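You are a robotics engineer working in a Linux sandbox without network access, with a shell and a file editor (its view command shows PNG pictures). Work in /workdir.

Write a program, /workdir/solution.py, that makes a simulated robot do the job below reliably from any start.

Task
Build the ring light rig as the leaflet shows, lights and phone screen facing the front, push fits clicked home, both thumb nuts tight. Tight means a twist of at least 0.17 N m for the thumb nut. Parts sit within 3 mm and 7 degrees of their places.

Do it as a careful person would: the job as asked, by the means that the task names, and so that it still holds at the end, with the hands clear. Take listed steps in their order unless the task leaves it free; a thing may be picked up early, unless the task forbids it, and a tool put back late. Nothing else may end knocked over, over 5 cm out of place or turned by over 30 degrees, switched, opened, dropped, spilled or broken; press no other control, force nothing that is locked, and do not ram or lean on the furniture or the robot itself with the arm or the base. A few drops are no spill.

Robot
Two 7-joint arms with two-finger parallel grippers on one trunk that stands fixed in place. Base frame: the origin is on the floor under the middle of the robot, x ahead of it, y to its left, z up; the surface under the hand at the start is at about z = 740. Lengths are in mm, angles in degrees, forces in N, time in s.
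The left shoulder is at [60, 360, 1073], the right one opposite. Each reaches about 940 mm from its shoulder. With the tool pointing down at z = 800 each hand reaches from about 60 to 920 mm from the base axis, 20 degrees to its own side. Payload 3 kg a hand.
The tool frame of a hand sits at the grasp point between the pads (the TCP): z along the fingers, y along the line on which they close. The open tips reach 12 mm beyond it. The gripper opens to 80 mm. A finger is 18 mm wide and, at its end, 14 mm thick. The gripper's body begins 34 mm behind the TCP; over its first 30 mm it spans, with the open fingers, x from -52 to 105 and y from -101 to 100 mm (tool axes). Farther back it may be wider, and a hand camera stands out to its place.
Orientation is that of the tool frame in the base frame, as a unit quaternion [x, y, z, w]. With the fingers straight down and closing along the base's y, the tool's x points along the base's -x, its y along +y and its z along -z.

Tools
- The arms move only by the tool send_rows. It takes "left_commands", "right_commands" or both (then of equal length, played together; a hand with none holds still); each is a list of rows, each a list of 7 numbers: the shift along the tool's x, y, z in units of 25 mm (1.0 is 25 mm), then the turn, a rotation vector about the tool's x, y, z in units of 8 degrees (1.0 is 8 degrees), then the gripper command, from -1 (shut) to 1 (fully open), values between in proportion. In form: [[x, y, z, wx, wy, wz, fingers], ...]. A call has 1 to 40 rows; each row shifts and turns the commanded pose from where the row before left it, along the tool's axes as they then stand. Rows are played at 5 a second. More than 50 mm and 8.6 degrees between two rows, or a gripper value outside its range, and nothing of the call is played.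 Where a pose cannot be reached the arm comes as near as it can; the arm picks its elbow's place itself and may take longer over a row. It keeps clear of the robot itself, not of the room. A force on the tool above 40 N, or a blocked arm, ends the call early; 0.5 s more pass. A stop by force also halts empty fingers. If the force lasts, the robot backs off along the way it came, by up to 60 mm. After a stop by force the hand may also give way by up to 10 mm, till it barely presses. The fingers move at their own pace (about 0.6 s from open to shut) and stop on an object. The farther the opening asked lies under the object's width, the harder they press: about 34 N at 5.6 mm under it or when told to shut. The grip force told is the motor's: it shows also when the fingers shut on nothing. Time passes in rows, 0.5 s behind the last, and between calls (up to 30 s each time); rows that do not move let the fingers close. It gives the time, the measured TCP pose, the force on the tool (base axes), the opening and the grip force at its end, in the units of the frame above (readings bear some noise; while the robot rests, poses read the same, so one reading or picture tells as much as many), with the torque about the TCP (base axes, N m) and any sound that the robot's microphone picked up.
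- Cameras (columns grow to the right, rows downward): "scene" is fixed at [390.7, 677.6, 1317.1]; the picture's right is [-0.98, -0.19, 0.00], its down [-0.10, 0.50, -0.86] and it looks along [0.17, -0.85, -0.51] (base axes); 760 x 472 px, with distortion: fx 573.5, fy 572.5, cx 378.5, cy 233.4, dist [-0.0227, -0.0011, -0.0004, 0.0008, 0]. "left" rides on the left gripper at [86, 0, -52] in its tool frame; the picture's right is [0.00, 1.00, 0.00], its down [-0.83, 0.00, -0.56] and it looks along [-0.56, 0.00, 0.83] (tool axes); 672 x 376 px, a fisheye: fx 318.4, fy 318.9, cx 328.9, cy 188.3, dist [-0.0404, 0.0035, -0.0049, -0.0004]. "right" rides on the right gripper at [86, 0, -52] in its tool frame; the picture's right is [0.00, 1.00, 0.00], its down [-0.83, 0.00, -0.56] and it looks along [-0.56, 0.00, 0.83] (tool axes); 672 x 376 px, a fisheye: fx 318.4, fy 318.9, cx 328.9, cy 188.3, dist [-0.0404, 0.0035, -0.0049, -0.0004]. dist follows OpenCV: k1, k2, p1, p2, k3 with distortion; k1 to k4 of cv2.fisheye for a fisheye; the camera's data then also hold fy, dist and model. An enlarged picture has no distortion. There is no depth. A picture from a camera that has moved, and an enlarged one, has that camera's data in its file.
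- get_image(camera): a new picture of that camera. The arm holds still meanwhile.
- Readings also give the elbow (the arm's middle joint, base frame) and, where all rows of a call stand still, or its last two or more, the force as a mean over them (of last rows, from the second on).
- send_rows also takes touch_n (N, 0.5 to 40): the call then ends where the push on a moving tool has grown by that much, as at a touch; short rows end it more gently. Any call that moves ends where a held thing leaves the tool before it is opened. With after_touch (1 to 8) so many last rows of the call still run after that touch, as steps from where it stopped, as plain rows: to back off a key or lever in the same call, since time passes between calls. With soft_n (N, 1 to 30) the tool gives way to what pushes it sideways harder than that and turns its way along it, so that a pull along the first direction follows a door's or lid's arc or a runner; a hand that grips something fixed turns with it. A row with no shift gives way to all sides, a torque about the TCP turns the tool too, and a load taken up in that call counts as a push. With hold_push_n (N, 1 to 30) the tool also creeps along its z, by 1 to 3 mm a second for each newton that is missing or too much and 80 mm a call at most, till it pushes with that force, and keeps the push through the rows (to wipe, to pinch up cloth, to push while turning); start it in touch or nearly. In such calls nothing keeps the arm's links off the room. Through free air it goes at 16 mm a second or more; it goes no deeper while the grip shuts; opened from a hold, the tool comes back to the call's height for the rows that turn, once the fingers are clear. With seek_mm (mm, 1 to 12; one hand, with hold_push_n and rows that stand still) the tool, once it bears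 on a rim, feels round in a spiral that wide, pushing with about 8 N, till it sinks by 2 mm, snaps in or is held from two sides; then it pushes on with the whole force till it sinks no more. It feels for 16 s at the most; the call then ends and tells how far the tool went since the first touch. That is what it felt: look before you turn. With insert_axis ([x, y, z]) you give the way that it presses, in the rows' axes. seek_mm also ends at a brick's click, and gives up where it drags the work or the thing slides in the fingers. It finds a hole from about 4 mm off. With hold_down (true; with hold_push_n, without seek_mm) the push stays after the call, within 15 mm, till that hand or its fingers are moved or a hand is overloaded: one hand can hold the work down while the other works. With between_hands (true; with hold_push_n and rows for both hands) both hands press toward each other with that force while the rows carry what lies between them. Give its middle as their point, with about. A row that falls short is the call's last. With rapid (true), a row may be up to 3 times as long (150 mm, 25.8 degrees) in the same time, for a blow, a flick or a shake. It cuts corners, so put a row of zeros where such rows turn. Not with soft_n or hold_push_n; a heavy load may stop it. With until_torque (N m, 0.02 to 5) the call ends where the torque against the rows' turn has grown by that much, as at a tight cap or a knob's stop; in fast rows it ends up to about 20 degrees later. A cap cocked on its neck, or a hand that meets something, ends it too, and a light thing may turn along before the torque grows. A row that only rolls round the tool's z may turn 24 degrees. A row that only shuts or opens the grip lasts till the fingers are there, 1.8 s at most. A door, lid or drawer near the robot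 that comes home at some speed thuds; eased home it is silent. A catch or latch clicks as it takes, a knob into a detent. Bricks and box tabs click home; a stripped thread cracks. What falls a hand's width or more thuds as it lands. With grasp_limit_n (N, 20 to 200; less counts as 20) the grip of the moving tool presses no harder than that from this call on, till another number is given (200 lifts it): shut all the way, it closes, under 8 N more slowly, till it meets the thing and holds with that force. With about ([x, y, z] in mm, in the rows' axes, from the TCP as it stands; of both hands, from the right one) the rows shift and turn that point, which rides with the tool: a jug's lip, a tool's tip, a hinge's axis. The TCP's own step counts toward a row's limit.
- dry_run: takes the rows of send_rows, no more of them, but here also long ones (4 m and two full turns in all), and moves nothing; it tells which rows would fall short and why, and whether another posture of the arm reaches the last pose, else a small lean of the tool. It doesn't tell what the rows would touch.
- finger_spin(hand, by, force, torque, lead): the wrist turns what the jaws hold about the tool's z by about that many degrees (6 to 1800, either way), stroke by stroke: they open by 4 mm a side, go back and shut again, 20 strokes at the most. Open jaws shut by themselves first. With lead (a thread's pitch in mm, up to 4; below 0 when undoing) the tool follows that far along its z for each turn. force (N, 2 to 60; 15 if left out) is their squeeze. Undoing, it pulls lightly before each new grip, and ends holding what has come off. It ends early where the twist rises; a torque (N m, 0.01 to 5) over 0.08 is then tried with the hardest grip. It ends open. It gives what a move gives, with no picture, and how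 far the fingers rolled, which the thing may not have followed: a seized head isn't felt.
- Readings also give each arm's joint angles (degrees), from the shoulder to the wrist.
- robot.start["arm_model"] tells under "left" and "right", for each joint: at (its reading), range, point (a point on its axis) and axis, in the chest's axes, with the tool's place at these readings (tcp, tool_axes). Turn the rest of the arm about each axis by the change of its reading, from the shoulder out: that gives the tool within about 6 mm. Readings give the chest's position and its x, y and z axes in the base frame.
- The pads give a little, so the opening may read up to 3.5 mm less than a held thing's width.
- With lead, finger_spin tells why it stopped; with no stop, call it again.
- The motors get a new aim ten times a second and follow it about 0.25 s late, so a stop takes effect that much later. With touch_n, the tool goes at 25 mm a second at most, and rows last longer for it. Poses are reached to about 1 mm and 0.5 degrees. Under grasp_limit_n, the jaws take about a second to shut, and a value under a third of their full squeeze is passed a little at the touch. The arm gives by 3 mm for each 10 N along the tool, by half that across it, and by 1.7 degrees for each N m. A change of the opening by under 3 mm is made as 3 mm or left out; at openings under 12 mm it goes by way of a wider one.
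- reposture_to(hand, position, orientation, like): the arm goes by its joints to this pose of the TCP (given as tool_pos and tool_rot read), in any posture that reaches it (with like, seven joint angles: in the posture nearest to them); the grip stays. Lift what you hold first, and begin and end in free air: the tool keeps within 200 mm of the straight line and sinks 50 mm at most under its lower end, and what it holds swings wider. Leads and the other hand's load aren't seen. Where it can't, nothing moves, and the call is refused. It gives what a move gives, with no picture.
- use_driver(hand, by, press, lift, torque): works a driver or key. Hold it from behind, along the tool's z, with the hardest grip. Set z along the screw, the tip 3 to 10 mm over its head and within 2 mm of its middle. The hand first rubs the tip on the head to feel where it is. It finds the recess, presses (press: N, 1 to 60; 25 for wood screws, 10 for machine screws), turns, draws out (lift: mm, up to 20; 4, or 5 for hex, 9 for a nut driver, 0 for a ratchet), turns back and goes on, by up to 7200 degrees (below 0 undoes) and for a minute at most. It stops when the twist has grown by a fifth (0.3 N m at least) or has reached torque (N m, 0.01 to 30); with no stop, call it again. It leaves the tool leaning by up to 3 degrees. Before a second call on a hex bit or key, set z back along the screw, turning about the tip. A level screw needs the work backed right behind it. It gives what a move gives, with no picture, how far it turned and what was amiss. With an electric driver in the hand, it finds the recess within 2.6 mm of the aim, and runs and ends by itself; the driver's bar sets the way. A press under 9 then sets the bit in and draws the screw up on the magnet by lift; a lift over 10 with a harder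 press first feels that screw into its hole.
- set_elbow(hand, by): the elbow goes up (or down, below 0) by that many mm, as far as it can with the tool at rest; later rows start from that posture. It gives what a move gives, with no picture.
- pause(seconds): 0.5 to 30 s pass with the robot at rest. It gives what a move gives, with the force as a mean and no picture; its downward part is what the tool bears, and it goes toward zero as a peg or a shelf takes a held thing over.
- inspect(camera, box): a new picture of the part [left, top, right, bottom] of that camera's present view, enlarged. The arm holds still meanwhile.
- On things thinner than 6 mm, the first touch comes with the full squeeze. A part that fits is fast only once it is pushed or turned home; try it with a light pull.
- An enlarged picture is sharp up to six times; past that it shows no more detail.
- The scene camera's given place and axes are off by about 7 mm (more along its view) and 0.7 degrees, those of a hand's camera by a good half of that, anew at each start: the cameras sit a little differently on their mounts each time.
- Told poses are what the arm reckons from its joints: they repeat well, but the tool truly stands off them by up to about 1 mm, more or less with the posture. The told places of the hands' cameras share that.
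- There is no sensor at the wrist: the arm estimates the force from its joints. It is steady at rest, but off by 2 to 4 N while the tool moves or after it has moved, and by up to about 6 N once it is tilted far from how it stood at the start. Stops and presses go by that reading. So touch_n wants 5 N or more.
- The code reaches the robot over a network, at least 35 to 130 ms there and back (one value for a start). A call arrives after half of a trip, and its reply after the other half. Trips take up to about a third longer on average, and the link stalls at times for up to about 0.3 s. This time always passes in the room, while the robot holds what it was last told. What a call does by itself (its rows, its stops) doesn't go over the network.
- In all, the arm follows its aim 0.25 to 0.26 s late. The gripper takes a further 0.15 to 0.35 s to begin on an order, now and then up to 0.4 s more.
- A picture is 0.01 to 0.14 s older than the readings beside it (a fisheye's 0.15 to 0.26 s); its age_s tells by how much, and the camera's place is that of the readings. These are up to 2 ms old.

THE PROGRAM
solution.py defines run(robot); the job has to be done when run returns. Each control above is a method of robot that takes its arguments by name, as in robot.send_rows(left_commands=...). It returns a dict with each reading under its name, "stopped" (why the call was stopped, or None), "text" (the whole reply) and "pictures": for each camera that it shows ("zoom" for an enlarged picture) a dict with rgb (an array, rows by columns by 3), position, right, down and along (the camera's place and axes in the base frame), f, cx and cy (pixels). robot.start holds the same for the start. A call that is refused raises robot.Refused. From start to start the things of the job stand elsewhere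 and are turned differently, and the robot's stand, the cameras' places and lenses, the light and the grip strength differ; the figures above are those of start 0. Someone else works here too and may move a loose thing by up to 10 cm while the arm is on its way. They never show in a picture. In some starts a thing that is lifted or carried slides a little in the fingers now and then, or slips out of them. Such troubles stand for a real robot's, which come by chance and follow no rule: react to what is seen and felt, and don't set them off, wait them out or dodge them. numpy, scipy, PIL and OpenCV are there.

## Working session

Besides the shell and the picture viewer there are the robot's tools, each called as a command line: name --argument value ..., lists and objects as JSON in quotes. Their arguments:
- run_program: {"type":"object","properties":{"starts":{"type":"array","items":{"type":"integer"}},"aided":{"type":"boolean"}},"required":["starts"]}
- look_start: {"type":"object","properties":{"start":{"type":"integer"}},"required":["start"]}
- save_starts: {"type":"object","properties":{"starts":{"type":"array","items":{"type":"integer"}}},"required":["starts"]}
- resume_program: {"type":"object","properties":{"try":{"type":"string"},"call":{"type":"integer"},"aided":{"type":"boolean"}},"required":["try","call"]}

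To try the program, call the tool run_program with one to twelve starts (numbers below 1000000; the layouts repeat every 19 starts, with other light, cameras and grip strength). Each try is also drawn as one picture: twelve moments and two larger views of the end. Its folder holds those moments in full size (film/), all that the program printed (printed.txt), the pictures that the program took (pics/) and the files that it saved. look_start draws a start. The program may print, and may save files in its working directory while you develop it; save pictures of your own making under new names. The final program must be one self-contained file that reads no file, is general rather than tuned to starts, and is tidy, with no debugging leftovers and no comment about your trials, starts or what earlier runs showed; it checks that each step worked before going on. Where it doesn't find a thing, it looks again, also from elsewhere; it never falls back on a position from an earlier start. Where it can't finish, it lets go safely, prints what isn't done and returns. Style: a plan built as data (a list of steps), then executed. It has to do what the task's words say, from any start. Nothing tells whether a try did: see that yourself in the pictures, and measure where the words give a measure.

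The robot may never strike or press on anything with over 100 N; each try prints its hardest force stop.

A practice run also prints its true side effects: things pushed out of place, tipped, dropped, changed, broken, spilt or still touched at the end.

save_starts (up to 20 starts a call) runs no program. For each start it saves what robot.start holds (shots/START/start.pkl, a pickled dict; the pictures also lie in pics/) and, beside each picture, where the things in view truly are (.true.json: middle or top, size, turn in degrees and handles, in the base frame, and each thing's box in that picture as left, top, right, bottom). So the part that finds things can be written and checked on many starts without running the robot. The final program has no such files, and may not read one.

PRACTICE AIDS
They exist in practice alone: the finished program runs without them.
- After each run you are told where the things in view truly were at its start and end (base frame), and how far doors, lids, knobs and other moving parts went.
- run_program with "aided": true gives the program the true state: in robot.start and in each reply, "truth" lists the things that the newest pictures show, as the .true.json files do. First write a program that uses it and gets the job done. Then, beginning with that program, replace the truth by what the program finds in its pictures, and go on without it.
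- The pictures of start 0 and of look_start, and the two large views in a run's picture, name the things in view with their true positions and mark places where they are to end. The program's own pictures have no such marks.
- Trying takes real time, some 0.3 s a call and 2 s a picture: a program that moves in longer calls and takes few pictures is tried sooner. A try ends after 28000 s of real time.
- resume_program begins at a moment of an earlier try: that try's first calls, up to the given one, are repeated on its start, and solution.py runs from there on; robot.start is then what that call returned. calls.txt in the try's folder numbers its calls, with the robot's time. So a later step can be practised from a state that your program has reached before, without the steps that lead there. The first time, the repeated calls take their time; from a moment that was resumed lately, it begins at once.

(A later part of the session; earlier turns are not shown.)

```bash
cd /workdir; cat src/70_skills.py
```

```text
# ---------------------------------------------------------------------------------------------
# Fetching and laying down
# ---------------------------------------------------------------------------------------------

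TOUCH, LIGHT, GENTLE, FIRM, HARD = 8.0, (14,), (14, 19, 25), (16, 23, 31), (16, 23, 31, 36)
FROM_ABOVE = turn(X, 180)


def close_in(arm, thing, grasp, width):
    """Moves the open fingers around a thing and shuts them; draws back if that fails."""
    goal, hover = thing.pose @ grasp, arm.tool
    arm.move(goal @ shift(z=-40), goal, touch_n=TOUCH)
    try:
        if apart(arm.tool, goal)[0] > 3:
            raise Trouble(f"the fingers met something on the way to the {thing.name}")
        arm.take(thing, grasp, width)
    except Trouble:
        arm.move(hover)
        raise


def fingertips_at(spot, leans):
    """Tool poses from above in which the tips of the shut fingers end at a spot."""
    return np.array([pose(spot) @ turn(Z, yaw) @ turn(Y, lean) @ FROM_ABOVE @ shift(z=-12)
                     for yaw in range(0, 360, 30) for lean in leans])


def shoves(cell, thing, stroke):
    """The holds of the shut fingers behind a thing from which they can push it by this stroke."""
    points, middle = apply(thing.pose, thing.kind.outer_points), apply(thing.pose, thing.kind.weight_at)
    path = apply(np.array([shift(*stroke * share + 3 * Z) for share in (0.3, 0.6, 1.0)]), points)
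    if not inside(cell.table, path, 20).all() or cell.room(path, np.zeros(len(points)), [thing]).min() < 0:
        return []
    behind = middle + unit(stroke) * (np.min((points - middle) @ unit(stroke)) - 20)
    tools = fingertips_at((*behind[:2], points[:, 2].min() + 8), range(-45, 46, 15))
    tools = tools[clearance(*hand_balls(tools, 0), [(thing.kind.hull, thing.pose)], 3) > 2]
    grasps, found = Grasps(inverse(thing.pose) @ tools, np.zeros(len(tools)), np.zeros(len(tools))), []
    for arm in cell.arms:
        starts, ends = (holds(arm, thing, (T @ thing.pose)[None], grasps, PRESSING) for T in (shift(), shift(*stroke)))
        both = np.flatnonzero(np.isin(starts.number, ends.number))
        found += [Route(starts.cost[k], arm, pick_out(starts, k)) for k in both[:1]]
    return found


def shove(cell, thing):
    """Pushes a thing that no hand can grasp toward where one can."""
    here, options = thing.pose, []
    for stroke in level(circle(90, 12), 0):
        found = shoves(cell, thing, stroke)
        thing.pose = shift(*0.85 * stroke) @ here
        if found:
            after = min(picks(arm, thing).cost.min(initial=20) for arm in cell.arms) + thing.pose[0, 3] / 100
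            options += [(cost + after, arm, hold, stroke) for cost, arm, hold in found]
        thing.pose = here
    if not options:
        raise Trouble(f"no hand can get at the {thing.name}")
    _, arm, hold, stroke = min(options, key=lambda option: option[0])
    tool = hold.place @ hold.grasp
    trace(f"shove {arm.side} {stroke} from {tool[:3, 3]} {tool[:3, 2]}")  # dev
    arm.grip(0)
    travel(arm, shift(z=PRESSING.rise) @ tool, hold.q)
    arm.move(tool, shift(*stroke) @ tool, step=5, touch_n=TOUCH)
    thing.pose = shift(*0.85 * (arm.tool - tool)[:3, 3] * (1, 1, 0)) @ here
    arm.glide(shift(*PRESSING.rise * Z - 0.1 * stroke) @ arm.tool, step=10)
    arm.grip(60)
    look_closer(arm, thing)
    if thing.pose is None:
        raise Trouble(f"the {thing.name} has rolled away")


def pick(cell, task):
    """Lifts a task's thing by a grasp from which it can get to its goal; gives the arm that holds it."""
    thing = task.thing
    for _ in range(5):
        cost, arm, hold = route(cell, task)
        if arm is None:
            shove(cell, thing)
            continue
        trace(f"route {arm.side} {cost:.1f} grasp {hold.grasp[:3, 3].round()} {hold.grasp[:3, 2].round(1)} w{hold.width}")  # dev
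        thing.pose = hold.place
        if not make_way_to(arm, hold.place @ hold.grasp @ shift(z=-PICKING.back), hold.q):
            thing.bad_grasps.append(hold.place @ hold.grasp)
            continue
        arm.grip(hold.width + PICKING.spare)
        if not locate(arm, thing):
            continue
        try:
            close_in(arm, thing, hold.grasp, hold.width)
        except Trouble as trouble:
            print(trouble)
            if locate(arm, thing):
                thing.bad_grasps.append(thing.pose @ hold.grasp)
            continue
        arm.glide(shift(z=PICKING.rise) @ arm.tool, step=10)
        return arm
    raise Trouble(f"the {thing.name} could not be picked up")


def hand_over(giver, task):
    """Passes the load to the other hand, in a grasp by which that can put it at its goal, if there is a way to."""
    taker, thing, cell = giver.other, giver.load, giver.cell
    wanted = best_per_grasp(puts(taker, task, thing.kind.grasps))
    meeting = thing.kind.light and exchange(giver, thing, giver.grasp, giver.held_width, wanted)
    if meeting:
        travel(giver, meeting.at @ giver.grasp, meeting.giver_q)
        travel(taker, thing.pose @ meeting.grasp @ shift(z=-70), meeting.taker_q)
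        taker.grip(meeting.width + 14)
        views = both_look(cell, around(thing))
        results = [fit([guess], views, cell.shapes([thing])) for guess in [in_fingers(giver, 4), *slides(giver, views)]]
        thing.pose = unsquashed(max(results, key=lambda result: result.support[0]).poses[0])
        trace_look(cell, views, [thing], [thing.pose], f"handover {[r.support.round(2) for r in results]}")  # dev
        before, giver.grasp = giver.grasp, inverse(thing.pose) @ giver.tool
        if max(apart(before, giver.grasp)) > 5:
            raise Trouble(f"the {thing.name} has slid in the fingers")
        close_in(taker, thing, meeting.grasp, meeting.width)
        let_go(giver, Sweep(10, 0, 70))


def bring(cell, task):
    """Gets a task's thing above its goal, into a hand that can put it there; gives that arm and the exact goal."""
    for _ in range(3):
        arm = cell.holder(task.thing) or pick(cell, task)
        if arm.sure and not len(puts(arm, task).cost):
            hand_over(arm, task)
            arm = cell.holder(task.thing)
        ends = puts(arm, task)
        if arm.sure and len(ends.cost):
            best = np.argmin(ends.cost + np.linalg.norm(ends.q - arm.joints, axis=1) / 200)
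            travel(arm, shift(z=task.sweep.rise) @ ends.place[best] @ arm.grasp, ends.q[best])
            return arm, ends.place[best]
        put_aside(arm, task)
    raise Trouble(f"no hand can get the {task.thing.name} to its place")


def let_go(arm, sweep):
    arm.release(arm.held_width + sweep.spare + (6 if arm.load.kind.soft else 2))
    arm.glide(arm.tool @ shift(z=-sweep.back), step=12)


def lay_down(arm, place):
    """Lowers the load from just above a place on the table until it stands, and lets go."""
    thing = arm.load
    if not arm.move(shift(z=10) @ place @ arm.grasp, step=8, touch_n=TOUCH):
        arm.move(shift(z=-10) @ place @ arm.grasp, step=1.5, touch_n=TOUCH)
    thing.pose = levelled(thing.pose, place, thing.kind.shape.middle)
    let_go(arm, LAYING)
    locate(arm, thing)


def put_aside(arm, task=None):
    """Lays the load on a free spot of the table; with a task, so that it can best be taken anew for that.
    If the grasp allows none of the poses in which it rests, it is set down as it hangs."""
    thing, cell, held, choices = arm.load, arm.cell, arm.load.pose, []
    lowest = lambda T: apply(T, thing.kind.shape.points)[:, 2].min()
    hanging = FROM_ABOVE @ inverse(arm.grasp)
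    hanging = shift(z=-min(lowest(hanging), -15)) @ hanging
    wish = (cell.table[0, 0] + 150, 0.4 * arm.model.shoulder[1])
    rests = [rest for rest in thing.kind.rests if lowest(rest) < 1] + [hanging]
    for rest, yaw in itertools.product(rests, range(0, 360, 45)):
        turned = turn(Z, yaw) @ rest
        twins = (turned @ thing.kind.symmetry @ arm.grasp)[:, 2]
        if np.any((twins[:, 2] < -0.2) & (np.abs(twins[:, 1]) < 0.3)) and (not choices or task and rest is not hanging):
            spots = free_spots(cell, thing, turned[None], wish)[:200:8, None] @ thing.kind.symmetry
            ends = holds(arm, thing, spots.reshape(-1, 4, 4), present_grasp(arm), LAYING, lenient=rest is hanging)
            if len(ends.cost):
                thing.pose = ends.place[0]
                choices.append((ends.cost[0] + (route(cell, task).cost if task else 0), pick_out(ends, 0)))
                thing.pose = held
    if not choices:
        raise Trouble(f"there is no place to lay the {thing.name} down")
    end = min(choices, key=lambda choice: choice[0])[1]
    travel(arm, shift(z=LAYING.rise) @ end.place @ arm.grasp, end.q)
    lay_down(arm, end.place)


# ---------------------------------------------------------------------------------------------
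# Building
# ---------------------------------------------------------------------------------------------

PITCH, THREAD, STROKE, TIGHT = 1.0, 6.0, 80, 0.25
HOME, DEEPEST, BAR_THICKNESS = 2.0, 15.0, 12.0
SPINNING = Sweep(spare=16, rise=0, back=60, rolls=tuple(np.linspace(-STROKE / 2, STROKE / 2, 5)))
MOUNTING, CLAMPING = Sweep(spare=10, rise=30, back=60), Sweep(spare=11, rise=0, back=60)


def task_of(cell, step):
    sweep = MOUNTING._replace(rise=MOUNTING.rise + step.depth)
    return Task(cell.things[step.part], cell.things[step.host].pose @ shift(*step.seat), sweep)


def foreseen_cost(cell, step):
    """The cost of a step once all earlier parts are on the rig; infinite only if the part's place is out of reach
    or something stands in its way down."""
    poses, rig = {thing: thing.pose for thing in cell.things.values()}, [cell.things["base"]]
    for earlier in PLAN[:PLAN.index(step)]:
        if earlier.host:
            rig.append(cell.things[earlier.part])
            rig[-1].pose = task_of(cell, earlier).goal
    task = task_of(cell, step)
    cost = min(route(cell, task).cost, LAYING_ANEW)
    task.thing.pose = task.goal
    way = apply(np.array([shift(z=z) @ task.goal for z in (0, 25, 50)]), task.thing.kind.outer_points)
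    later_holds = {start_on: spinning_holds, screw_on: spinning_holds, clamp_on: clamping_holds}.get(step.skill)
    if cell.room(way, np.zeros(way.shape[1]), [*rig, task.thing], 25).min() < 20:
        cost = np.inf
    elif cost == LAYING_ANEW and not any(len(puts(arm, task, task.thing.kind.grasps).cost) for arm in cell.arms):
        cost = np.inf
    elif later_holds and not later_holds(cell, task.thing):
        cost = np.inf
    for thing, T in poses.items():
        thing.pose = T
    return cost


def movable(cell, part):
    """Whether a part lies on the table itself, and a hand can get at it."""
    lowest = apply(part.pose, part.kind.shape.points)[:, 2].min()
    return lowest < TABLE + 5 and any(len(picks(arm, part).cost) for arm in cell.arms)


def building_cost(cell, limit):
    """The cost of all mounting steps, as far as it stays below the limit. An awkward part can be moved beforehand."""
    total = 0.0
    for step in PLAN:
        if step.host and total < limit:
            cost = foreseen_cost(cell, step)
            avoidable = AWKWARD < cost < np.inf and movable(cell, cell.things[step.part])
            total += min(cost, AWKWARD - 1 if avoidable else 100) ** 1.5
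    return total


def rearrange(cell, thing, yaws, wish, cost_at):
    """Moves a thing to the cheapest of some free spots near the wished one, unless it is better where it lies."""
    here, tried = thing.pose, []
    flat = pose((0, 0, here[2, 3] - TABLE), here[:3, :3])
    best, least = here, np.inf
    for spot in [here, *free_spots(cell, thing, np.array([turn(Z, yaw) @ flat for yaw in yaws]), wish)]:
        if len(tried) < 14 and not any(apart(spot, other)[0] + 2 * apart(spot, other)[1] < 65 for other in tried):
            thing.pose = spot
            cost = cost_at(least) + 3 * bool(tried)
            thing.pose = here
            trace(f"{thing.name[:4]} at {spot[:2, 3].round()} {np.degrees(np.arctan2(spot[1, 0], spot[0, 0])):.0f}: {cost:.1f}")  # dev
            if cost < least and (not tried or route(cell, Task(thing, spot, LAYING)).cost < AWKWARD):
                best, least = spot, cost
            tried.append(spot)
    if best is not here:
        lay_down(*bring(cell, Task(thing, best, LAYING)))


def empty_hands(cell, but=None):
    """Lays down what the hands hold, but for the part of this name."""
    for arm in cell.arms:
        if arm.load and arm.load.name != but:
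            put_aside(arm)


def stand(cell, step):
    """Stands the base where all parts can be brought to it, with its front toward the robot."""
    def cost_at(limit):
        ahead, aside = base.pose[:2, 3] - wish
        turned = angle_between(base.pose[:3, 1], X)
        cost = (ahead / 150) ** 2 + (aside / 80) ** 2 + (aside / 190) ** 6 + (turned / 30) ** 2
        return cost + building_cost(cell, limit - cost)

    empty_hands(cell)
    base, wish = cell.things[step.part], (cell.table[0, 0] + 220, -120)
    facing = np.degrees(np.arctan2(base.pose[0, 0], base.pose[1, 0])) + 180
    rearrange(cell, base, facing + np.array([0, -15, 15, -30, 30]), wish, cost_at)
    base.mounted = base.captive = True


def make_room(cell, step):
    """Moves the parts that would be hard to get at once the rig stands."""
    middle = cell.things["base"].pose[1, 3]
    for later in PLAN:
        if later.host and foreseen_cost(cell, later) > AWKWARD and movable(cell, cell.things[later.part]):
            part = cell.things[later.part]
            wish = cell.table[0, 0] + 160, middle + np.copysign(290, part.pose[1, 3] - middle)
            rearrange(cell, part, range(0, 360, 45), wish, lambda limit: foreseen_cost(cell, later))


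def offset(part, seat):
    """The twist by which a part is off a seat."""
    twist = to_twist(inverse(part.kind.twin(seat, part.pose)) @ part.pose)
    return twist * (1, 1, 1, 1, 1, not part.kind.round)


def steer(arm, goal):
    """Moves to a goal nearby, and once more if the readings at rest show the tool beside it."""
    for _ in range(2):
        stopped = arm.move(goal, step=8, swing=3, touch_n=TOUCH)
        arm.cell.rest()
        if stopped or apart(arm.tool, goal)[0] < 0.6:
            break


def line_up(arm, step):
    """Measures and steers until the load hangs right over its peg, stud or socket; gives its seat as it is now."""
    part, host, planned = arm.load, arm.cell.things[step.host], arm.grasp
    for gap, reach in ((6, 7), (2.5, 4), (2.5, 3), (2.5, 3)):
        focus = apply(host.pose, np.add(step.seat, (0, 0, step.depth)))
        seat = part.kind.twin(measure(arm, host, focus, reach) @ shift(*step.seat), part.pose)
        off = offset(part, seat)
        trace(f"{part.name} off {off.round(1)}")  # dev
        slid, turned = apart(planned, arm.grasp)
        if turned > 15 or max(slid, turned) > 4 and not len(puts(arm, task_of(arm.cell, step)).cost):
            raise Trouble(f"the {part.name} does not sit in the fingers as planned")
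        steer(arm, seat @ shift(z=step.depth + gap) @ arm.grasp)
        if gap < 6 and np.linalg.norm(off[:2]) < 1.2 and np.linalg.norm(off[3:]) < 2:
            break
    return seat


def push(arm, down, force):
    """Moves the tool on in this direction until it meets this force."""
    arm.move(shift(*(8 + force) * down) @ arm.tool, step=1.0, touch_n=force)


def seek(arm, down):
    """Feels round on a rim, pressing lightly in this direction, until the load sinks in."""
    arm.move(arm.tool, hold_push_n=TOUCH, seek_mm=3, insert_axis=(down @ arm.tool[:3, :3]).tolist())


def lower(arm, step, seat, forces, short):
    """Lowers the load onto its host, and pushes with each of these forces in turn until it clicks or is no more
    than `short` above its seat. Tells whether it got past the rim, or as far as it was meant to. A soft load would
    jam while it is squashed, so from the host's tip on the fingers only guide it."""
    part, cell, clicks, rim = arm.load, arm.cell, arm.cell.clicks, step.depth - 5
    if part.kind.soft:
        arm.move(seat @ shift(z=step.depth - 2) @ arm.grasp, step=1.5, touch_n=TOUCH)
        arm.grip(part.kind.pinches[0].width + 1)
    arm.move(seat @ shift(z=-DEEPEST if forces else short) @ arm.grasp, step=1.5, touch_n=TOUCH)
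    if forces and offset(part, seat)[2] > rim:
        trace(f"on the rim {offset(part, seat).round(1)}")  # dev
        seek(arm, -seat[:3, 2])
    for force in forces:
        height = offset(part, seat)[2]
        trace(f"lowered {offset(part, seat).round(1)}")  # dev
        if height < max(short + 1.5, -DEEPEST) or cell.clicks > clicks or force > forces[0] and height > rim:
            break
        push(arm, -seat[:3, 2], force)
    trace(f"pushed {offset(part, seat).round(1)}")  # dev
    return offset(part, seat)[2] < max(rim, short + 1.5)


def insert(cell, step, forces, short):
    """Fetches a part and puts it on its host. If it only meets the rim, it is lifted, lined up anew and aimed a
    little nearer to the watching camera or farther from it, for that is the way in which pictures tell least."""
    task, host = task_of(cell, step), cell.things[step.host]
    arm, place = bring(cell, task)
    part, clicks = arm.load, cell.clicks
    watch(arm.other, apply(place, (0, 0, step.depth)), [part, host], sweep_poses(place @ arm.grasp, task.sweep))
    away = unit((place - arm.other.tool @ CAMERA)[:3, 3] * (1, 1, 0))
    for nudge in (0, -1.5, 1.5, 0):
        seat = shift(*nudge * away) @ line_up(arm, step)
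        if cell.thudded:
            raise Trouble("something has fallen")
        if nudge:
            steer(arm, shift(*nudge * away) @ arm.tool)
        above = shift(z=8) @ arm.tool
        try:
            entered = lower(arm, step, seat, forces, short)
        except Trouble:
            arm.move(above, step=8)
            raise
        if entered:
            part.mounted = True
            let_go(arm, task.sweep)
            part.clicked = cell.clicks > clicks
            return
        arm.glide(above, step=8)
    raise Trouble(f"the {part.name} does not go onto the {host.name}")


def height_on_host(cell, step):
    """Measures how far a part stands above its seat, and its pose. If it does not stand there, it counts as loose."""
    part, host = cell.things[step.part], cell.things[step.host]
    part.pose = seat = part.kind.twin(host.pose @ shift(*step.seat), part.pose)
    views = both_look(cell, around(part, 18)) + both_look(cell, None)
    for tilts in ([np.eye(4)], [turn(axis, angle) for axis in (X, Y) for angle in (-4, 0, 4)]):
        guesses = [Guess(part.kind.shape, seat @ shift(z=z) @ tilt, seat, np.array([2, 2, 4, 2, 2, 3.0]))
                   for z in range(0, 6 if part.clicked else step.depth, 5) for tilt in tilts]
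        result = fit_on_rig(cell, views, part, guesses, host, 5)
        if result.support[0] > GOOD_SUPPORT:
            break
    part.pose = result.poses[0]
    off = offset(part, result.poses[1] @ shift(*step.seat))
    trace(f"{part.name} sits {off.round(1)}")  # dev
    if not part.clicked and result.support[0] < SUPPORT:
        part.mounted, part.pose = False, None
        raise Trouble(f"the {part.name} is not on the {host.name}")
    if not part.clicked and (np.linalg.norm(off[:2]) > 4 or np.linalg.norm(off[3:]) > 7):
        part.mounted = False
        raise Trouble(f"the {part.name} sits askew")
    height = 0.0 if part.clicked and (off[2] < 2 * HOME or result.support[0] < SUPPORT + 0.1) else off[2]
    part.pose = host.pose @ shift(*step.seat) @ shift(z=height * (height > HOME)) @ turn(Z, np.clip(off[5], -4, 4))
    return height, result.poses[0]


def best_holds(cell, part, tools, width, sweep):
    """For each arm that can get at a mounted part with one of these tool poses: the cost, the arm and its hold."""
    best, grasps = [], Grasps(np.array(tools), np.full(len(tools), width), np.zeros(len(tools)))
    for arm in cell.arms:
        found = holds(arm, part, part.pose @ part.kind.symmetry, grasps, sweep)
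        cost = found.cost + np.linalg.norm(found.q - arm.joints, axis=1) / 100
        best += [Route(cost.min(), arm, pick_out(found, cost.argmin()))] if len(cost) else []
    return sorted(best, key=lambda option: option.cost)


def spinning_holds(cell, nut):
    return best_holds(cell, nut, [shift(z=20) @ FROM_ABOVE], 25, SPINNING)


def pressing_holds(cell, part):
    """The tips of the shut fingers lie on top of the part. On the cross bar they stand apart, on either side of the
    column's peg, so that they level it if it is wedged there."""
    if part.name == "cross bar":
        tools = [shift(z=BAR_THICKNESS) @ turn(Z, yaw) @ turn(Y, lean) @ FROM_ABOVE @ shift(z=-12)
                 for yaw in (-90, 90) for lean in (-15, 0, 15)]
        return best_holds(cell, part, tools, 50, PRESSING)
    return best_holds(cell, part, fingertips_at(part.kind.shape.high * Z, range(-30, 31, 15)), 0, PRESSING)


def clamping_holds(cell, part):
    """One finger lies on top of the part, and the other one under the cross bar."""
    top, underside = part.kind.shape.high[2], -BAR_THICKNESS
    tools = [turn(Z, yaw) @ pose((0, 0, (top + underside) / 2), axes(Y, up))
             for yaw in range(-30, 31, 15) for up in (Z, -Z)]
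    return best_holds(cell, part, tools, top - underside + 3, CLAMPING)


def hover_over(part, options, sweep):
    """Takes one hand over a mounted part and the other one to where it can watch; gives the first and its hold."""
    for _, arm, hold in options:
        tool = hold.place @ hold.grasp
        if make_way_to(arm, shift(z=sweep.rise) @ tool @ shift(z=-sweep.back), hold.q):
            arm.grip(hold.width + sweep.spare)
            watch(arm.other, part.pose[:3, 3], [part], sweep_poses(tool, sweep))
            return arm, hold
    raise Trouble(f"no hand can get at the {part.name}")


def press(cell, step, forces=HARD):
    """Presses a part down with the fingertips, with each of these forces in turn until it clicks."""
    part, clicks = cell.things[step.part], cell.clicks
    arm, hold = hover_over(part, pressing_holds(cell, part), PRESSING)
    tool, hover = hold.place @ hold.grasp, arm.tool
    arm.move(shift(z=10) @ tool, step=8, touch_n=TOUCH)
    arm.move(shift(z=-20 - step.depth) @ tool, step=1.5, touch_n=TOUCH)
    for force in forces:
        if cell.clicks == clicks:
            push(arm, -Z, force)
    arm.glide(hover, step=8)
    arm.grip(60)
    part.clicked |= cell.clicks > clicks


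def clamp(cell, step):
    """Squeezes a part onto the cross bar between the fingers, which puts no load on the rest of the rig."""
    part, clicks = cell.things[step.part], cell.clicks
    arm, hold = hover_over(part, clamping_holds(cell, part), CLAMPING)
    height, seen = height_on_host(cell, step)
    tool, hover = part.kind.twin(seen, hold.place) @ shift(z=-height) @ hold.grasp, arm.tool
    if height < CLAMPING.spare - 4:
        steer(arm, tool @ shift(z=-30))
        steer(arm, tool)
        if apart(arm.tool, tool)[0] < 2:
            arm.grip(0)
            arm.grip(0)
            arm.grip(80)
        arm.glide(tool @ shift(z=-30), hover, step=12)
    part.clicked |= cell.clicks > clicks


def secure(cell):
    """Presses the ring light home again if a load on the cross bar has levered it off its peg."""
    if cell.popped and cell.things["ring light"].mounted:
        cell.popped = False
        press(cell, step_of(cell.things["ring light"]))


def set_on(cell, step, forces=LIGHT, short=0):
    """A part that only has to be put on; it is pressed lightly if it stays too high."""
    part = cell.things[step.part]
    if not part.mounted:
        insert(cell, step, forces, short)
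    for last in (False, True):
        secure(cell)
        if height_on_host(cell, step)[0] < HOME:
            return
        if not last:
            press(cell, step, LIGHT)
    part.mounted = False
    raise Trouble(f"the {part.name} does not go all the way down")


def push_on(cell, step, forces=FIRM, short=-np.inf, means=(press,)):
    """A push fit. Until it has clicked and is down on its seat, these further means are used in turn."""
    part = cell.things[step.part]
    if not part.mounted:
        insert(cell, step, forces, short)
    for further in (*means, None):
        secure(cell)
        if height_on_host(cell, step)[0] < HOME and part.clicked:
            return
        if further:
            further(cell, step)
    raise Trouble(f"the {part.name} has not clicked home")


def slip_on(cell, step):
    """A soft push fit. It slides down its host, and a light press clicks it home."""
    push_on(cell, step, forces=(), short=4, means=(partial(press, forces=GENTLE),))


def clamp_on(cell, step):
    """A push fit on the cross bar's short arm, where a push from above would lever the ring light off."""
    push_on(cell, step, forces=(), short=4, means=(clamp, press))


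def ease_on(cell, step):
    """A part that is put on the cross bar's short arm without any push."""
    set_on(cell, step, forces=(), short=1)


def spin(cell, step, turns):
    """Sets a thumb nut on its stud, unless it is there, and spins it down stroke by stroke, by so many turns at the
    most. Tells whether it has come tight."""
    nut = cell.things[step.part]
    if not nut.mounted:
        insert(cell, step, LIGHT, short=THREAD)
    nut.pose = cell.things[step.host].pose @ shift(*step.seat)
    arm, hold = hover_over(nut, spinning_holds(cell, nut), SPINNING)
    height, seen = height_on_host(cell, step)
    first = pose(apply(seen, hold.grasp[:3, 3]), (hold.place @ hold.grasp)[:3, :3]) @ turn(Z, -STROKE / 2)
    hover, stopped = arm.tool, None
    steer(arm, first @ shift(z=-25))
    steer(arm, first)
    for turned in np.arange(0, turns, STROKE / 360):
        back = arm.tool @ turn(Z, to_twist(inverse(arm.tool) @ first)[5])
        arm.move(back, first @ shift(z=min(turned * PITCH, height)), swing=23)
        stopped = cell.call("finger_spin", hand=arm.side, by=STROKE, lead=PITCH, torque=TIGHT)["stopped"]
        if stopped:
            break
    arm.grip(arm.opening)
    arm.glide(arm.tool @ shift(z=-25), hover, step=12)
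    return "torque asked" in str(stopped)


def start_on(cell, step):
    """A thumb nut that is only given its first turn, which keeps the part under it on the stud."""
    spin(cell, step, turns=1)
    height_on_host(cell, step)


def screw_on(cell, step):
    """A thumb nut that is spun down until it is tight."""
    tight = spin(cell, step, turns=(THREAD + 3) / PITCH)
    if height_on_host(cell, step)[0] > HOME or not tight:
        raise Trouble(f"the {step.part} is not tight yet")
    for thing in cell.rig():
        thing.captive = True


def tighten(cell, step):
    """A thumb nut that has been started before."""
    screw_on(cell, step_of(cell.things[step.part]))


def clear_hands(cell):
    """Lays down what the hands still hold and takes them away from the rig, as far as that can be done."""
    for action in [partial(empty_hands, cell)] + 2 * [partial(park, arm) for arm in cell.arms]:
        try:
            action()
        except Trouble as trouble:
            print(trouble)


def withdraw(cell, step):
    clear_hands(cell)
    if cell.thudded:
        raise Trouble("something has fallen")
```

```bash
cd /workdir; cat src/65_looking.py src/80_plan.py
```

```text
# ---------------------------------------------------------------------------------------------
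# Looking
# ---------------------------------------------------------------------------------------------

# Hand, the camera's position, the spot it looks at, and where the bottom of its picture points.
LOOKOUTS = [
    ("right", (620, -580, 1190), (590, -480, TABLE), -X),
    ("left", (620, 230, 1190), (590, 100, TABLE), -X),
    ("left", (300, 150, 1190), (600, 80, TABLE), X),
    ("right", (620, -200, 1190), (610, -220, TABLE), -X),
    ("right", (300, -400, 1190), (660, -330, TABLE), X),
]
MORE_LOOKOUTS = [
    ("left", (480, 0, 1170), (780, -100, TABLE), X),
    ("right", (480, -600, 1120), (780, -500, TABLE), X),
    ("left", (480, 400, 1120), (760, 250, TABLE), X),
]
SUPPORT, GOOD_SUPPORT = 0.25, 0.45
STEADY = ("base", "column", "ring light")

# Parts of the rig on which a fallen thing may lie: at what heights, and before which colours it is then seen.
FLOORS = [("base", (20,), ("iron",)), ("cross bar", (12, 18), ("iron", "grey", "red", "black"))]


def look_from(cell, lookouts):
    views = []
    for side, position, spot, down in lookouts:
        arm = cell.arms[SIDES.index(side)]
        tool = pose(position, axes(np.subtract(spot, position), down)) @ inverse(CAMERA)
        try:
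            travel(arm, tool, arm.model.postures([tool])[0][0])
        except Trouble as trouble:
            print(f"A look is left out: {trouble}")
        views.append(arm.look())
    return views


def calibrate(cell, views, reach, spread=10.0):
    """Fits all that was found, and the hand cameras' mounts, to the views; gives the views corrected."""
    things = [thing for thing in cell.placed() if thing.kind.pinches]
    guesses = [lying(thing.kind, thing.pose, spread) for thing in things]
    result = fit(guesses, views, cell.shapes(things), reach, (0.5, 0.05), (4, 0.5))
    for thing, T in zip(things, result.poses):
        thing.pose = levelled(T, thing.pose, thing.kind.shape.middle)
    for arm, twist in zip(cell.arms, result.mounts):
        arm.mount = arm.mount @ from_twist(twist)
    return [view.moved(result.mounts[SIDES.index(view.side)]) for view in views]


def close_looks(eye, thing):
    """Two pictures from near above a thing, with the camera turned differently."""
    views, focus = [], apply(thing.pose, thing.kind.shape.middle)
    for _ in range(2):
        found = vantages(eye, focus, (55, 75), (190, 230))
        across = (found.tool @ CAMERA)[:, :3, 0]
        cost = found.camera[:, 2] / 100 + sum(4 * across @ view.camera[:3, 0] for view in views)
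        take_up(eye, found, cost + blindness(eye, found, focus, [thing]))
        views.append(eye.look())
    return views


def step_of(thing):
    return next((step for step in PLAN if step.part == thing.name), Step(None, thing.name))


def seats(cell, thing):
    """The poses in which a part would stand on its peg, stud or socket, if that is on the rig."""
    step = step_of(thing)
    if not step.host or not cell.things[step.host].mounted:
        return []
    return [cell.things[step.host].pose @ shift(*step.seat) @ shift(z=z) for z in range(0, step.depth, 4)]


def on_top(search, floor, height, area):
    """The likeliest poses, within the area, of a thing that lies at this height on a part of the rig."""
    shape = floor.kind.shape
    poses = search.candidates(np.clip(near(floor, shape.radius), *area), floor.pose[2, 3] + height)
    weights = [apply(inverse(floor.pose) @ T, search.kind.weight_at)[:2] for T in poses]
    return [T for T, xy in zip(poses, weights) if floor.kind.hull.distance(np.array([[*xy, 1]]))[0] < 1]


def find(cell, thing, views, area=None, shake=(1, 0.15), ghosts=()):
    """Searches the views for a thing that lies on the table or on the rig, or has fallen onto its seat. Ghosts are
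    poses in which it was seen by mistake."""
    known = cell.shapes([thing]) + [(thing.kind.hull, T) for T in ghosts]
    area, seated = cell.table if area is None else np.clip(area, *cell.table), seats(cell, thing)
    search = Search(thing.kind, views, known, cell.table, ("grey", "black"))
    found = search.best(search.candidates(area) + seated, 10, shake)
    for name, heights, backdrop in FLOORS:
        if cell.things[name].mounted and name != thing.name:
            search = Search(thing.kind, views, known, cell.table, ("grey", "black"), backdrop)
            poses = [T for height in heights for T in on_top(search, cell.things[name], height, area)]
            found = search.best(poses + [found] * (found is not None) + seated, 10, shake) if poses else found
    thing.pose = found
    thing.mounted = found is not None and alike(found, [thing.kind.twin(T, found) for T in seated], 16)
    if thing.name == "phone" and found is not None and found[2, 2] > 0.9 and not thing.mounted:
        cell.things["phone rest"].pose = found @ shift(z=TABLE - found[2, 3])


def look_closer(eye, thing):
    """Finds a thing anew from near above where it seems to be; if it does not lie flat, as it leans."""
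    cell, area, views = eye.cell, near(thing, 120), close_looks(eye, thing)
    search = Search(thing.kind, views, cell.shapes([thing]), cell.table, ("grey", "black"))
    find(cell, thing, views, area)
    if thing.pose is None or not thing.mounted and search.settle(thing.pose, 5)[1] < GOOD_SUPPORT:
        leaning = search.best(search.tipped(search.candidates(np.clip(area, *cell.table))), 5, least=GOOD_SUPPORT)
        thing.pose = thing.pose if leaning is None else leaning
    trace_look(cell, views, [thing], [thing.pose], "closer")  # dev


def recover(cell, thing, views):
    """Searches views from afar for a lost thing, until a closer look bears out what they show."""
    ghosts = []
    while thing.pose is None and len(ghosts) < 3:
        find(cell, thing, views, ghosts=ghosts)
        if thing.pose is None:
            return
        ghosts.append(thing.pose)
        eye = min(cell.arms, key=lambda arm: (bool(arm.load), abs(arm.model.shoulder[1] - thing.pose[1, 3])))
        look_closer(eye, thing)


def near(thing, reach):
    """The area within this reach of a thing's middle."""
    return apply(thing.pose, thing.kind.shape.middle)[:2] + np.array([[-reach], [reach]])


def explore(cell, step):
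    """Finds the table and all things on it, the large ones first, and calibrates the hand cameras on them."""
    views = look_from(cell, LOOKOUTS)
    for arm in cell.arms:
        arm.wood = np.mean([view.wood for view in views if view.side == arm.side], 0)
    cell.table = find_table(views)
    for more in ([], MORE_LOOKOUTS):
        if cell.missing():
            views += look_from(cell, more)
        for thing in cell.missing():
            find(cell, thing, views, shake=(1, 0.15) if cell.placed() else (3, 0.4))
            if thing.name in ("base", "cross bar") and thing.pose is not None:
                views = calibrate(cell, views, 10)
    if cell.missing():
        raise Trouble("not found: " + ", ".join(thing.name for thing in cell.missing()))
    calibrate(cell, views, 4)
    cell.unexplored = []
    trace_survey(cell, views)  # dev
    views = []
    for eye, landmark in zip(cell.arms, ("cross bar", "base")):
        views += close_looks(eye, cell.things[landmark])
    calibrate(cell, views, 8, spread=2.0)
    trace_survey(cell, views)  # dev


def still_there(cell, thing, views):
    """A thing's pose if the views bear it out, else None."""
    if not thing.mounted:
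        return Search(thing.kind, views, cell.shapes([thing]), cell.table).best([thing.pose], 4, least=0.33)
    (votes,), (shown,) = Search(thing.kind, views, [], cell.table).votes(thing.pose[None], 3000)
    return thing.pose if votes >= 0.1 * shown else None


def look_around(cell):
    """Finds what is lost, what has fallen off the rig, and whatever else no longer lies where it did. A loose thing
    that shows nowhere counts as hidden where it lay, until it is needed."""
    views, rig, cell.thudded = [], cell.rig(), False
    for lookouts in (LOOKOUTS, MORE_LOOKOUTS):
        views += look_from(cell, lookouts)
        for thing in cell.missing() + cell.placed():
            if thing.kind.pinches and not (thing.clicked or thing.captive or cell.holder(thing)):
                hidden = None if thing.mounted else thing.pose
                thing.pose = None if thing.pose is None else still_there(cell, thing, views)
                thing.mounted &= thing.pose is not None
                recover(cell, thing, views)
                thing.pose = hidden if thing.pose is None else thing.pose
        trace_survey(cell, views)  # dev
        if not cell.missing():
            break
    if cell.missing():
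        raise Trouble("not found: " + ", ".join(thing.name for thing in cell.missing()))
    if not all(thing.mounted for thing in rig):
        raise Trouble("a part has come off the rig")


def around(thing, margin=10.0):
    """The corners of a box around a thing."""
    shape = thing.kind.shape
    return apply(thing.pose, np.array(list(itertools.product(*zip(shape.low - margin, shape.high + margin)))))


def locate(arm, thing):
    """Measures a loose thing before the hand, and searches if it is gone. Tells whether it lay where expected."""
    cell, before = arm.cell, thing.pose
    view, middle = arm.look(around(thing)), pose(thing.kind.shape.middle)
    turned_over = [before @ middle @ turn(X, 180) @ inverse(middle)] * thing.kind.round
    search = Search(thing.kind, [view], cell.shapes([thing]), cell.table)
    found = search.best([before, *turned_over], 5, (0.5, 0.05), 0.47)
    trace_look(cell, [view], [thing], [found], "locate")  # dev
    if found is not None and alike(found, [before, *turned_over], 7):
        thing.pose = found
        return alike(found, [before], 7)
    views = [view, arm.look()]
    find(cell, thing, views, near(thing, 170))
    trace_look(cell, views, [thing], [thing.pose], "search")  # dev
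    if thing.pose is not None and not alike(thing.kind.twin(thing.pose, before), [before], 20):
        look_closer(arm, thing)
    if thing.pose is None:
        raise Trouble(f"the {thing.name} is no longer where it was")
    thing.pose = thing.kind.twin(thing.pose, before)
    return alike(thing.pose, [before], 7)


def in_fingers(arm, spread, T=None):
    """The guess that the load is about at this pose, or where it was, but for sliding between the pads.
    The pose of a soft load includes how the pads squash it."""
    kind, T = arm.load.kind, arm.load.pose if T is None else T
    squash = np.diag([1, min((arm.width + 0.7) / kind.pinches[0].width, 1) if kind.soft else 1, 1, 1])
    squashed = arm.tool @ squash @ inverse(arm.tool) @ T
    return Guess(kind.shape, squashed, arm.tool, np.array([spread, 0.6, spread, 1, spread, 1]))


def unsquashed(T):
    return pose(T[:3, 3], axes(T[:3, 2], T[:3, 1]))


def both_look(cell, points):
    return [arm.look(points) for arm in cell.arms]


def cube(centre, half):
    return centre + half * np.array(list(itertools.product((-1, 1), repeat=3)))


def move_rig(cell, move):
    for thing in cell.rig():
        thing.pose = move @ thing.pose


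def find_rig(cell, views):
    """Searches for the base near where it was, and moves the whole rig along."""
    base = cell.things["base"]
    search = Search(base.kind, views, cell.shapes(cell.rig()), cell.table)
    found = search.best(search.candidates(near(base, 170)), 10)
    if found is not None and max(apart(found, base.pose)) > 5:
        move_rig(cell, found @ inverse(base.pose))


def fit_on_rig(cell, views, part, guesses, host, reach):
    """Fits a part, from the best of some guesses, and its host. The rig is first fitted as one body, with the cross
    bar rocked this way and that, for it has play on the column; then the host is let loose a little."""
    rig, bar = cell.rig([part]), cell.things["cross bar"]
    loose, wholes = cell.shapes(rig + [part]), []
    for angle in (0, -1.4, 1.4, -2.8, 2.8) if bar in rig else (0,):
        rock = bar.pose @ turn(Y, angle) @ inverse(bar.pose)
        shapes = [(thing.kind.shape, thing.pose if thing.name in STEADY else rock @ thing.pose) for thing in rig]
        wholes.append(Guess(*shapes.pop(rig.index(host)), host.pose, np.array([3, 3, 0.5, 0.2, 0.2, 2]), shapes))
    whole = max(wholes, key=lambda body: fit([guesses[0], body], views, loose, reach).support[1])
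    fits = [(guess, fit([guess, whole], views, loose, reach)) for guess in guesses]
    guess, first = max(fits, key=lambda pair: pair[1].support[0])
    move = first.poses[1] @ inverse(whole.pose)
    tilt = 1.0 if host is bar else 0.05
    middle = first.poses[1] @ pose(host.kind.shape.middle)
    alone = Guess(host.kind.shape, first.poses[1], middle, np.array([1, 1, 1, tilt, tilt, 1]))
    riders = [(shape, move @ T) for shape, T in whole.riders]
    result = fit([guess._replace(pose=first.poses[0]), alone], views, loose + riders, 3)
    trace_look(cell, views, [part, host], result.poses, f"fit {first.support.round(2)} {result.support.round(2)}")  # dev
    if result.support[1] > SUPPORT:
        move_rig(cell, levelled(move @ host.pose, host.pose) @ inverse(host.pose))
    return result


def slides(arm, views):
    """Guesses at how the load may have slid and turned, without leaving the pads."""
    search = Search(arm.load.kind, views, arm.cell.shapes([arm.load]), arm.cell.table)
    starts = np.array([arm.tool @ shift(x, 0, z) @ turn(Y, angle)
                       for x in (-6, 6) for z in (-6, 6) for angle in range(-60, 61, 20)])
    poses = search.climb(starts @ inverse(arm.grasp), starts, np.eye(6)[[0, 2, 4]])
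    poses = poses[arm.load.kind.hull.distance((inverse(poses) @ arm.tool)[:, :3, 3]) < 12]
    return [in_fingers(arm, 6, T) for T in poses[search.leading(poses, 4)]] if len(poses) else []


def measure(arm, host, focus, reach):
    """Measures with both cameras how the load sits in the fingers; gives the host's pose as it is now."""
    cell, load = arm.cell, arm.load
    views = both_look(cell, np.vstack([cube(focus, 40), cube(arm.tool[:3, 3], 10)])) + both_look(cell, None)
    result = fit_on_rig(cell, views, load, [in_fingers(arm, 4)], host, reach)
    if result.support[0] < GOOD_SUPPORT:
        result = fit_on_rig(cell, views, load, [in_fingers(arm, 4), *slides(arm, views)], host, reach)
    arm.sure = result.support[0] > SUPPORT + 0.1
    if result.support[1] < SUPPORT:
        find_rig(cell, views[2:])
        raise Trouble(f"the {host.name} cannot be made out")
    if not arm.sure:
        raise Trouble(f"the {load.name} cannot be made out in the fingers")
    search, seen = Search(load.kind, views, cell.shapes([load]), cell.table), unsquashed(result.poses[0])
    load.pose = search.facing(next(iter(search.spun(seen)), seen))
    arm.grasp = inverse(load.pose) @ arm.tool
    return result.poses[1]


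# ---------------------------------------------------------------------------------------------
# The plan
# ---------------------------------------------------------------------------------------------

# All things, in the order in which they are searched for.
THINGS = [("base", base), ("leaflet", leaflet), ("ring light", ring_light), ("cross bar", bar), ("phone", phone),
          ("microphone holder", holder), ("phone cradle", cradle), ("fill light", fill_light),
          ("microphone", microphone), ("foam windshield", foam), ("first thumb nut", thumb_nut),
          ("second thumb nut", thumb_nut), ("column", column), ("phone rest", phone_rest)]

# A part goes on its host, at `seat` in the host's frame, coming straight down over the last `depth` mm.
Step = namedtuple("Step", "skill part host seat depth", defaults=[None, None, None])
PLAN = [
    Step(explore, "table"),
    Step(stand, "base"),
    Step(make_room, "loose parts"),
    Step(push_on, "column", "base", (0, 10, 20), 22),
    Step(set_on, "cross bar", "column", (0, 0, 90), 34),
    Step(set_on, "microphone holder", "cross bar", (-70, 0, 12), 19),
    Step(set_on, "fill light", "cross bar", (70, 0, 12), 19),
    Step(start_on, "first thumb nut", "cross bar", (70, 0, 18), 13),
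    Step(screw_on, "second thumb nut", "cross bar", (-70, 0, 18), 13),
    Step(tighten, "first thumb nut"),
    Step(push_on, "microphone", "microphone holder", (-56, 0, 6), 26),
    Step(slip_on, "foam windshield", "microphone", (0, 0, 45), 26),
    Step(push_on, "ring light", "column", (0, 0, 102), 22),
    Step(clamp_on, "phone cradle", "cross bar", (0, -52, 12), 18),
    Step(ease_on, "phone", "phone cradle", (0, 0, 26), 28),
    Step(withdraw, "hands clear"),
]
TRIES = 8


def attempt(cell, step, tries):
    """One more try at a step, from clear of the rig once two have failed; tells whether it has worked. If something
    is lost or has fallen, that is looked for first."""
    try:
        for arm in 2 * cell.arms:
            if tries > 1 and not arm.load:
                park(arm)
        if (cell.missing() or cell.thudded) and not cell.unexplored:
            look_around(cell)
        empty_hands(cell, but=step.part)
        step.skill(cell, step)
        return True
    except (Trouble, ValueError) as trouble:  # the second is a computation that an odd picture has upset
        if not isinstance(trouble, Trouble): import traceback; print("CRASH", traceback.format_exc())  # dev
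        print(f"{step.part}: {trouble}")
        return False


def carry_out(cell, plan):
    """Works through the plan, going back to a step whose part has come off again; gives the steps that are not done.
    A step that keeps failing ends the work, unless its part is on the rig all the same."""
    done, tries = [], Counter()
    on_rig = lambda step: any(thing.name == step.part for thing in cell.rig())
    done += [step for step in plan if trace_skip(cell, step)]  # dev
    while True:
        todo = [step for step in plan if step not in done]
        step = next((step for step in todo if tries[step] < TRIES or not on_rig(step)), None)
        if step is None or tries[step] == TRIES:
            return todo
        if trace_step(cell, step, tries[step]): return todo  # dev
        if attempt(cell, step, tries[step]):
            done.append(step)
        tries[step] += 1
        done = [step for step in done if on_rig(step) or step.part not in cell.things]


def run(robot):
    cell = Cell(robot, {name: Thing(name, kind()) for name, kind in THINGS})
    todo = carry_out(cell, PLAN)
    if todo:
        clear_hands(cell)
    print("Not done: " + ", ".join(dict.fromkeys(step.part for step in todo)) if todo else "The rig is built.")
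```

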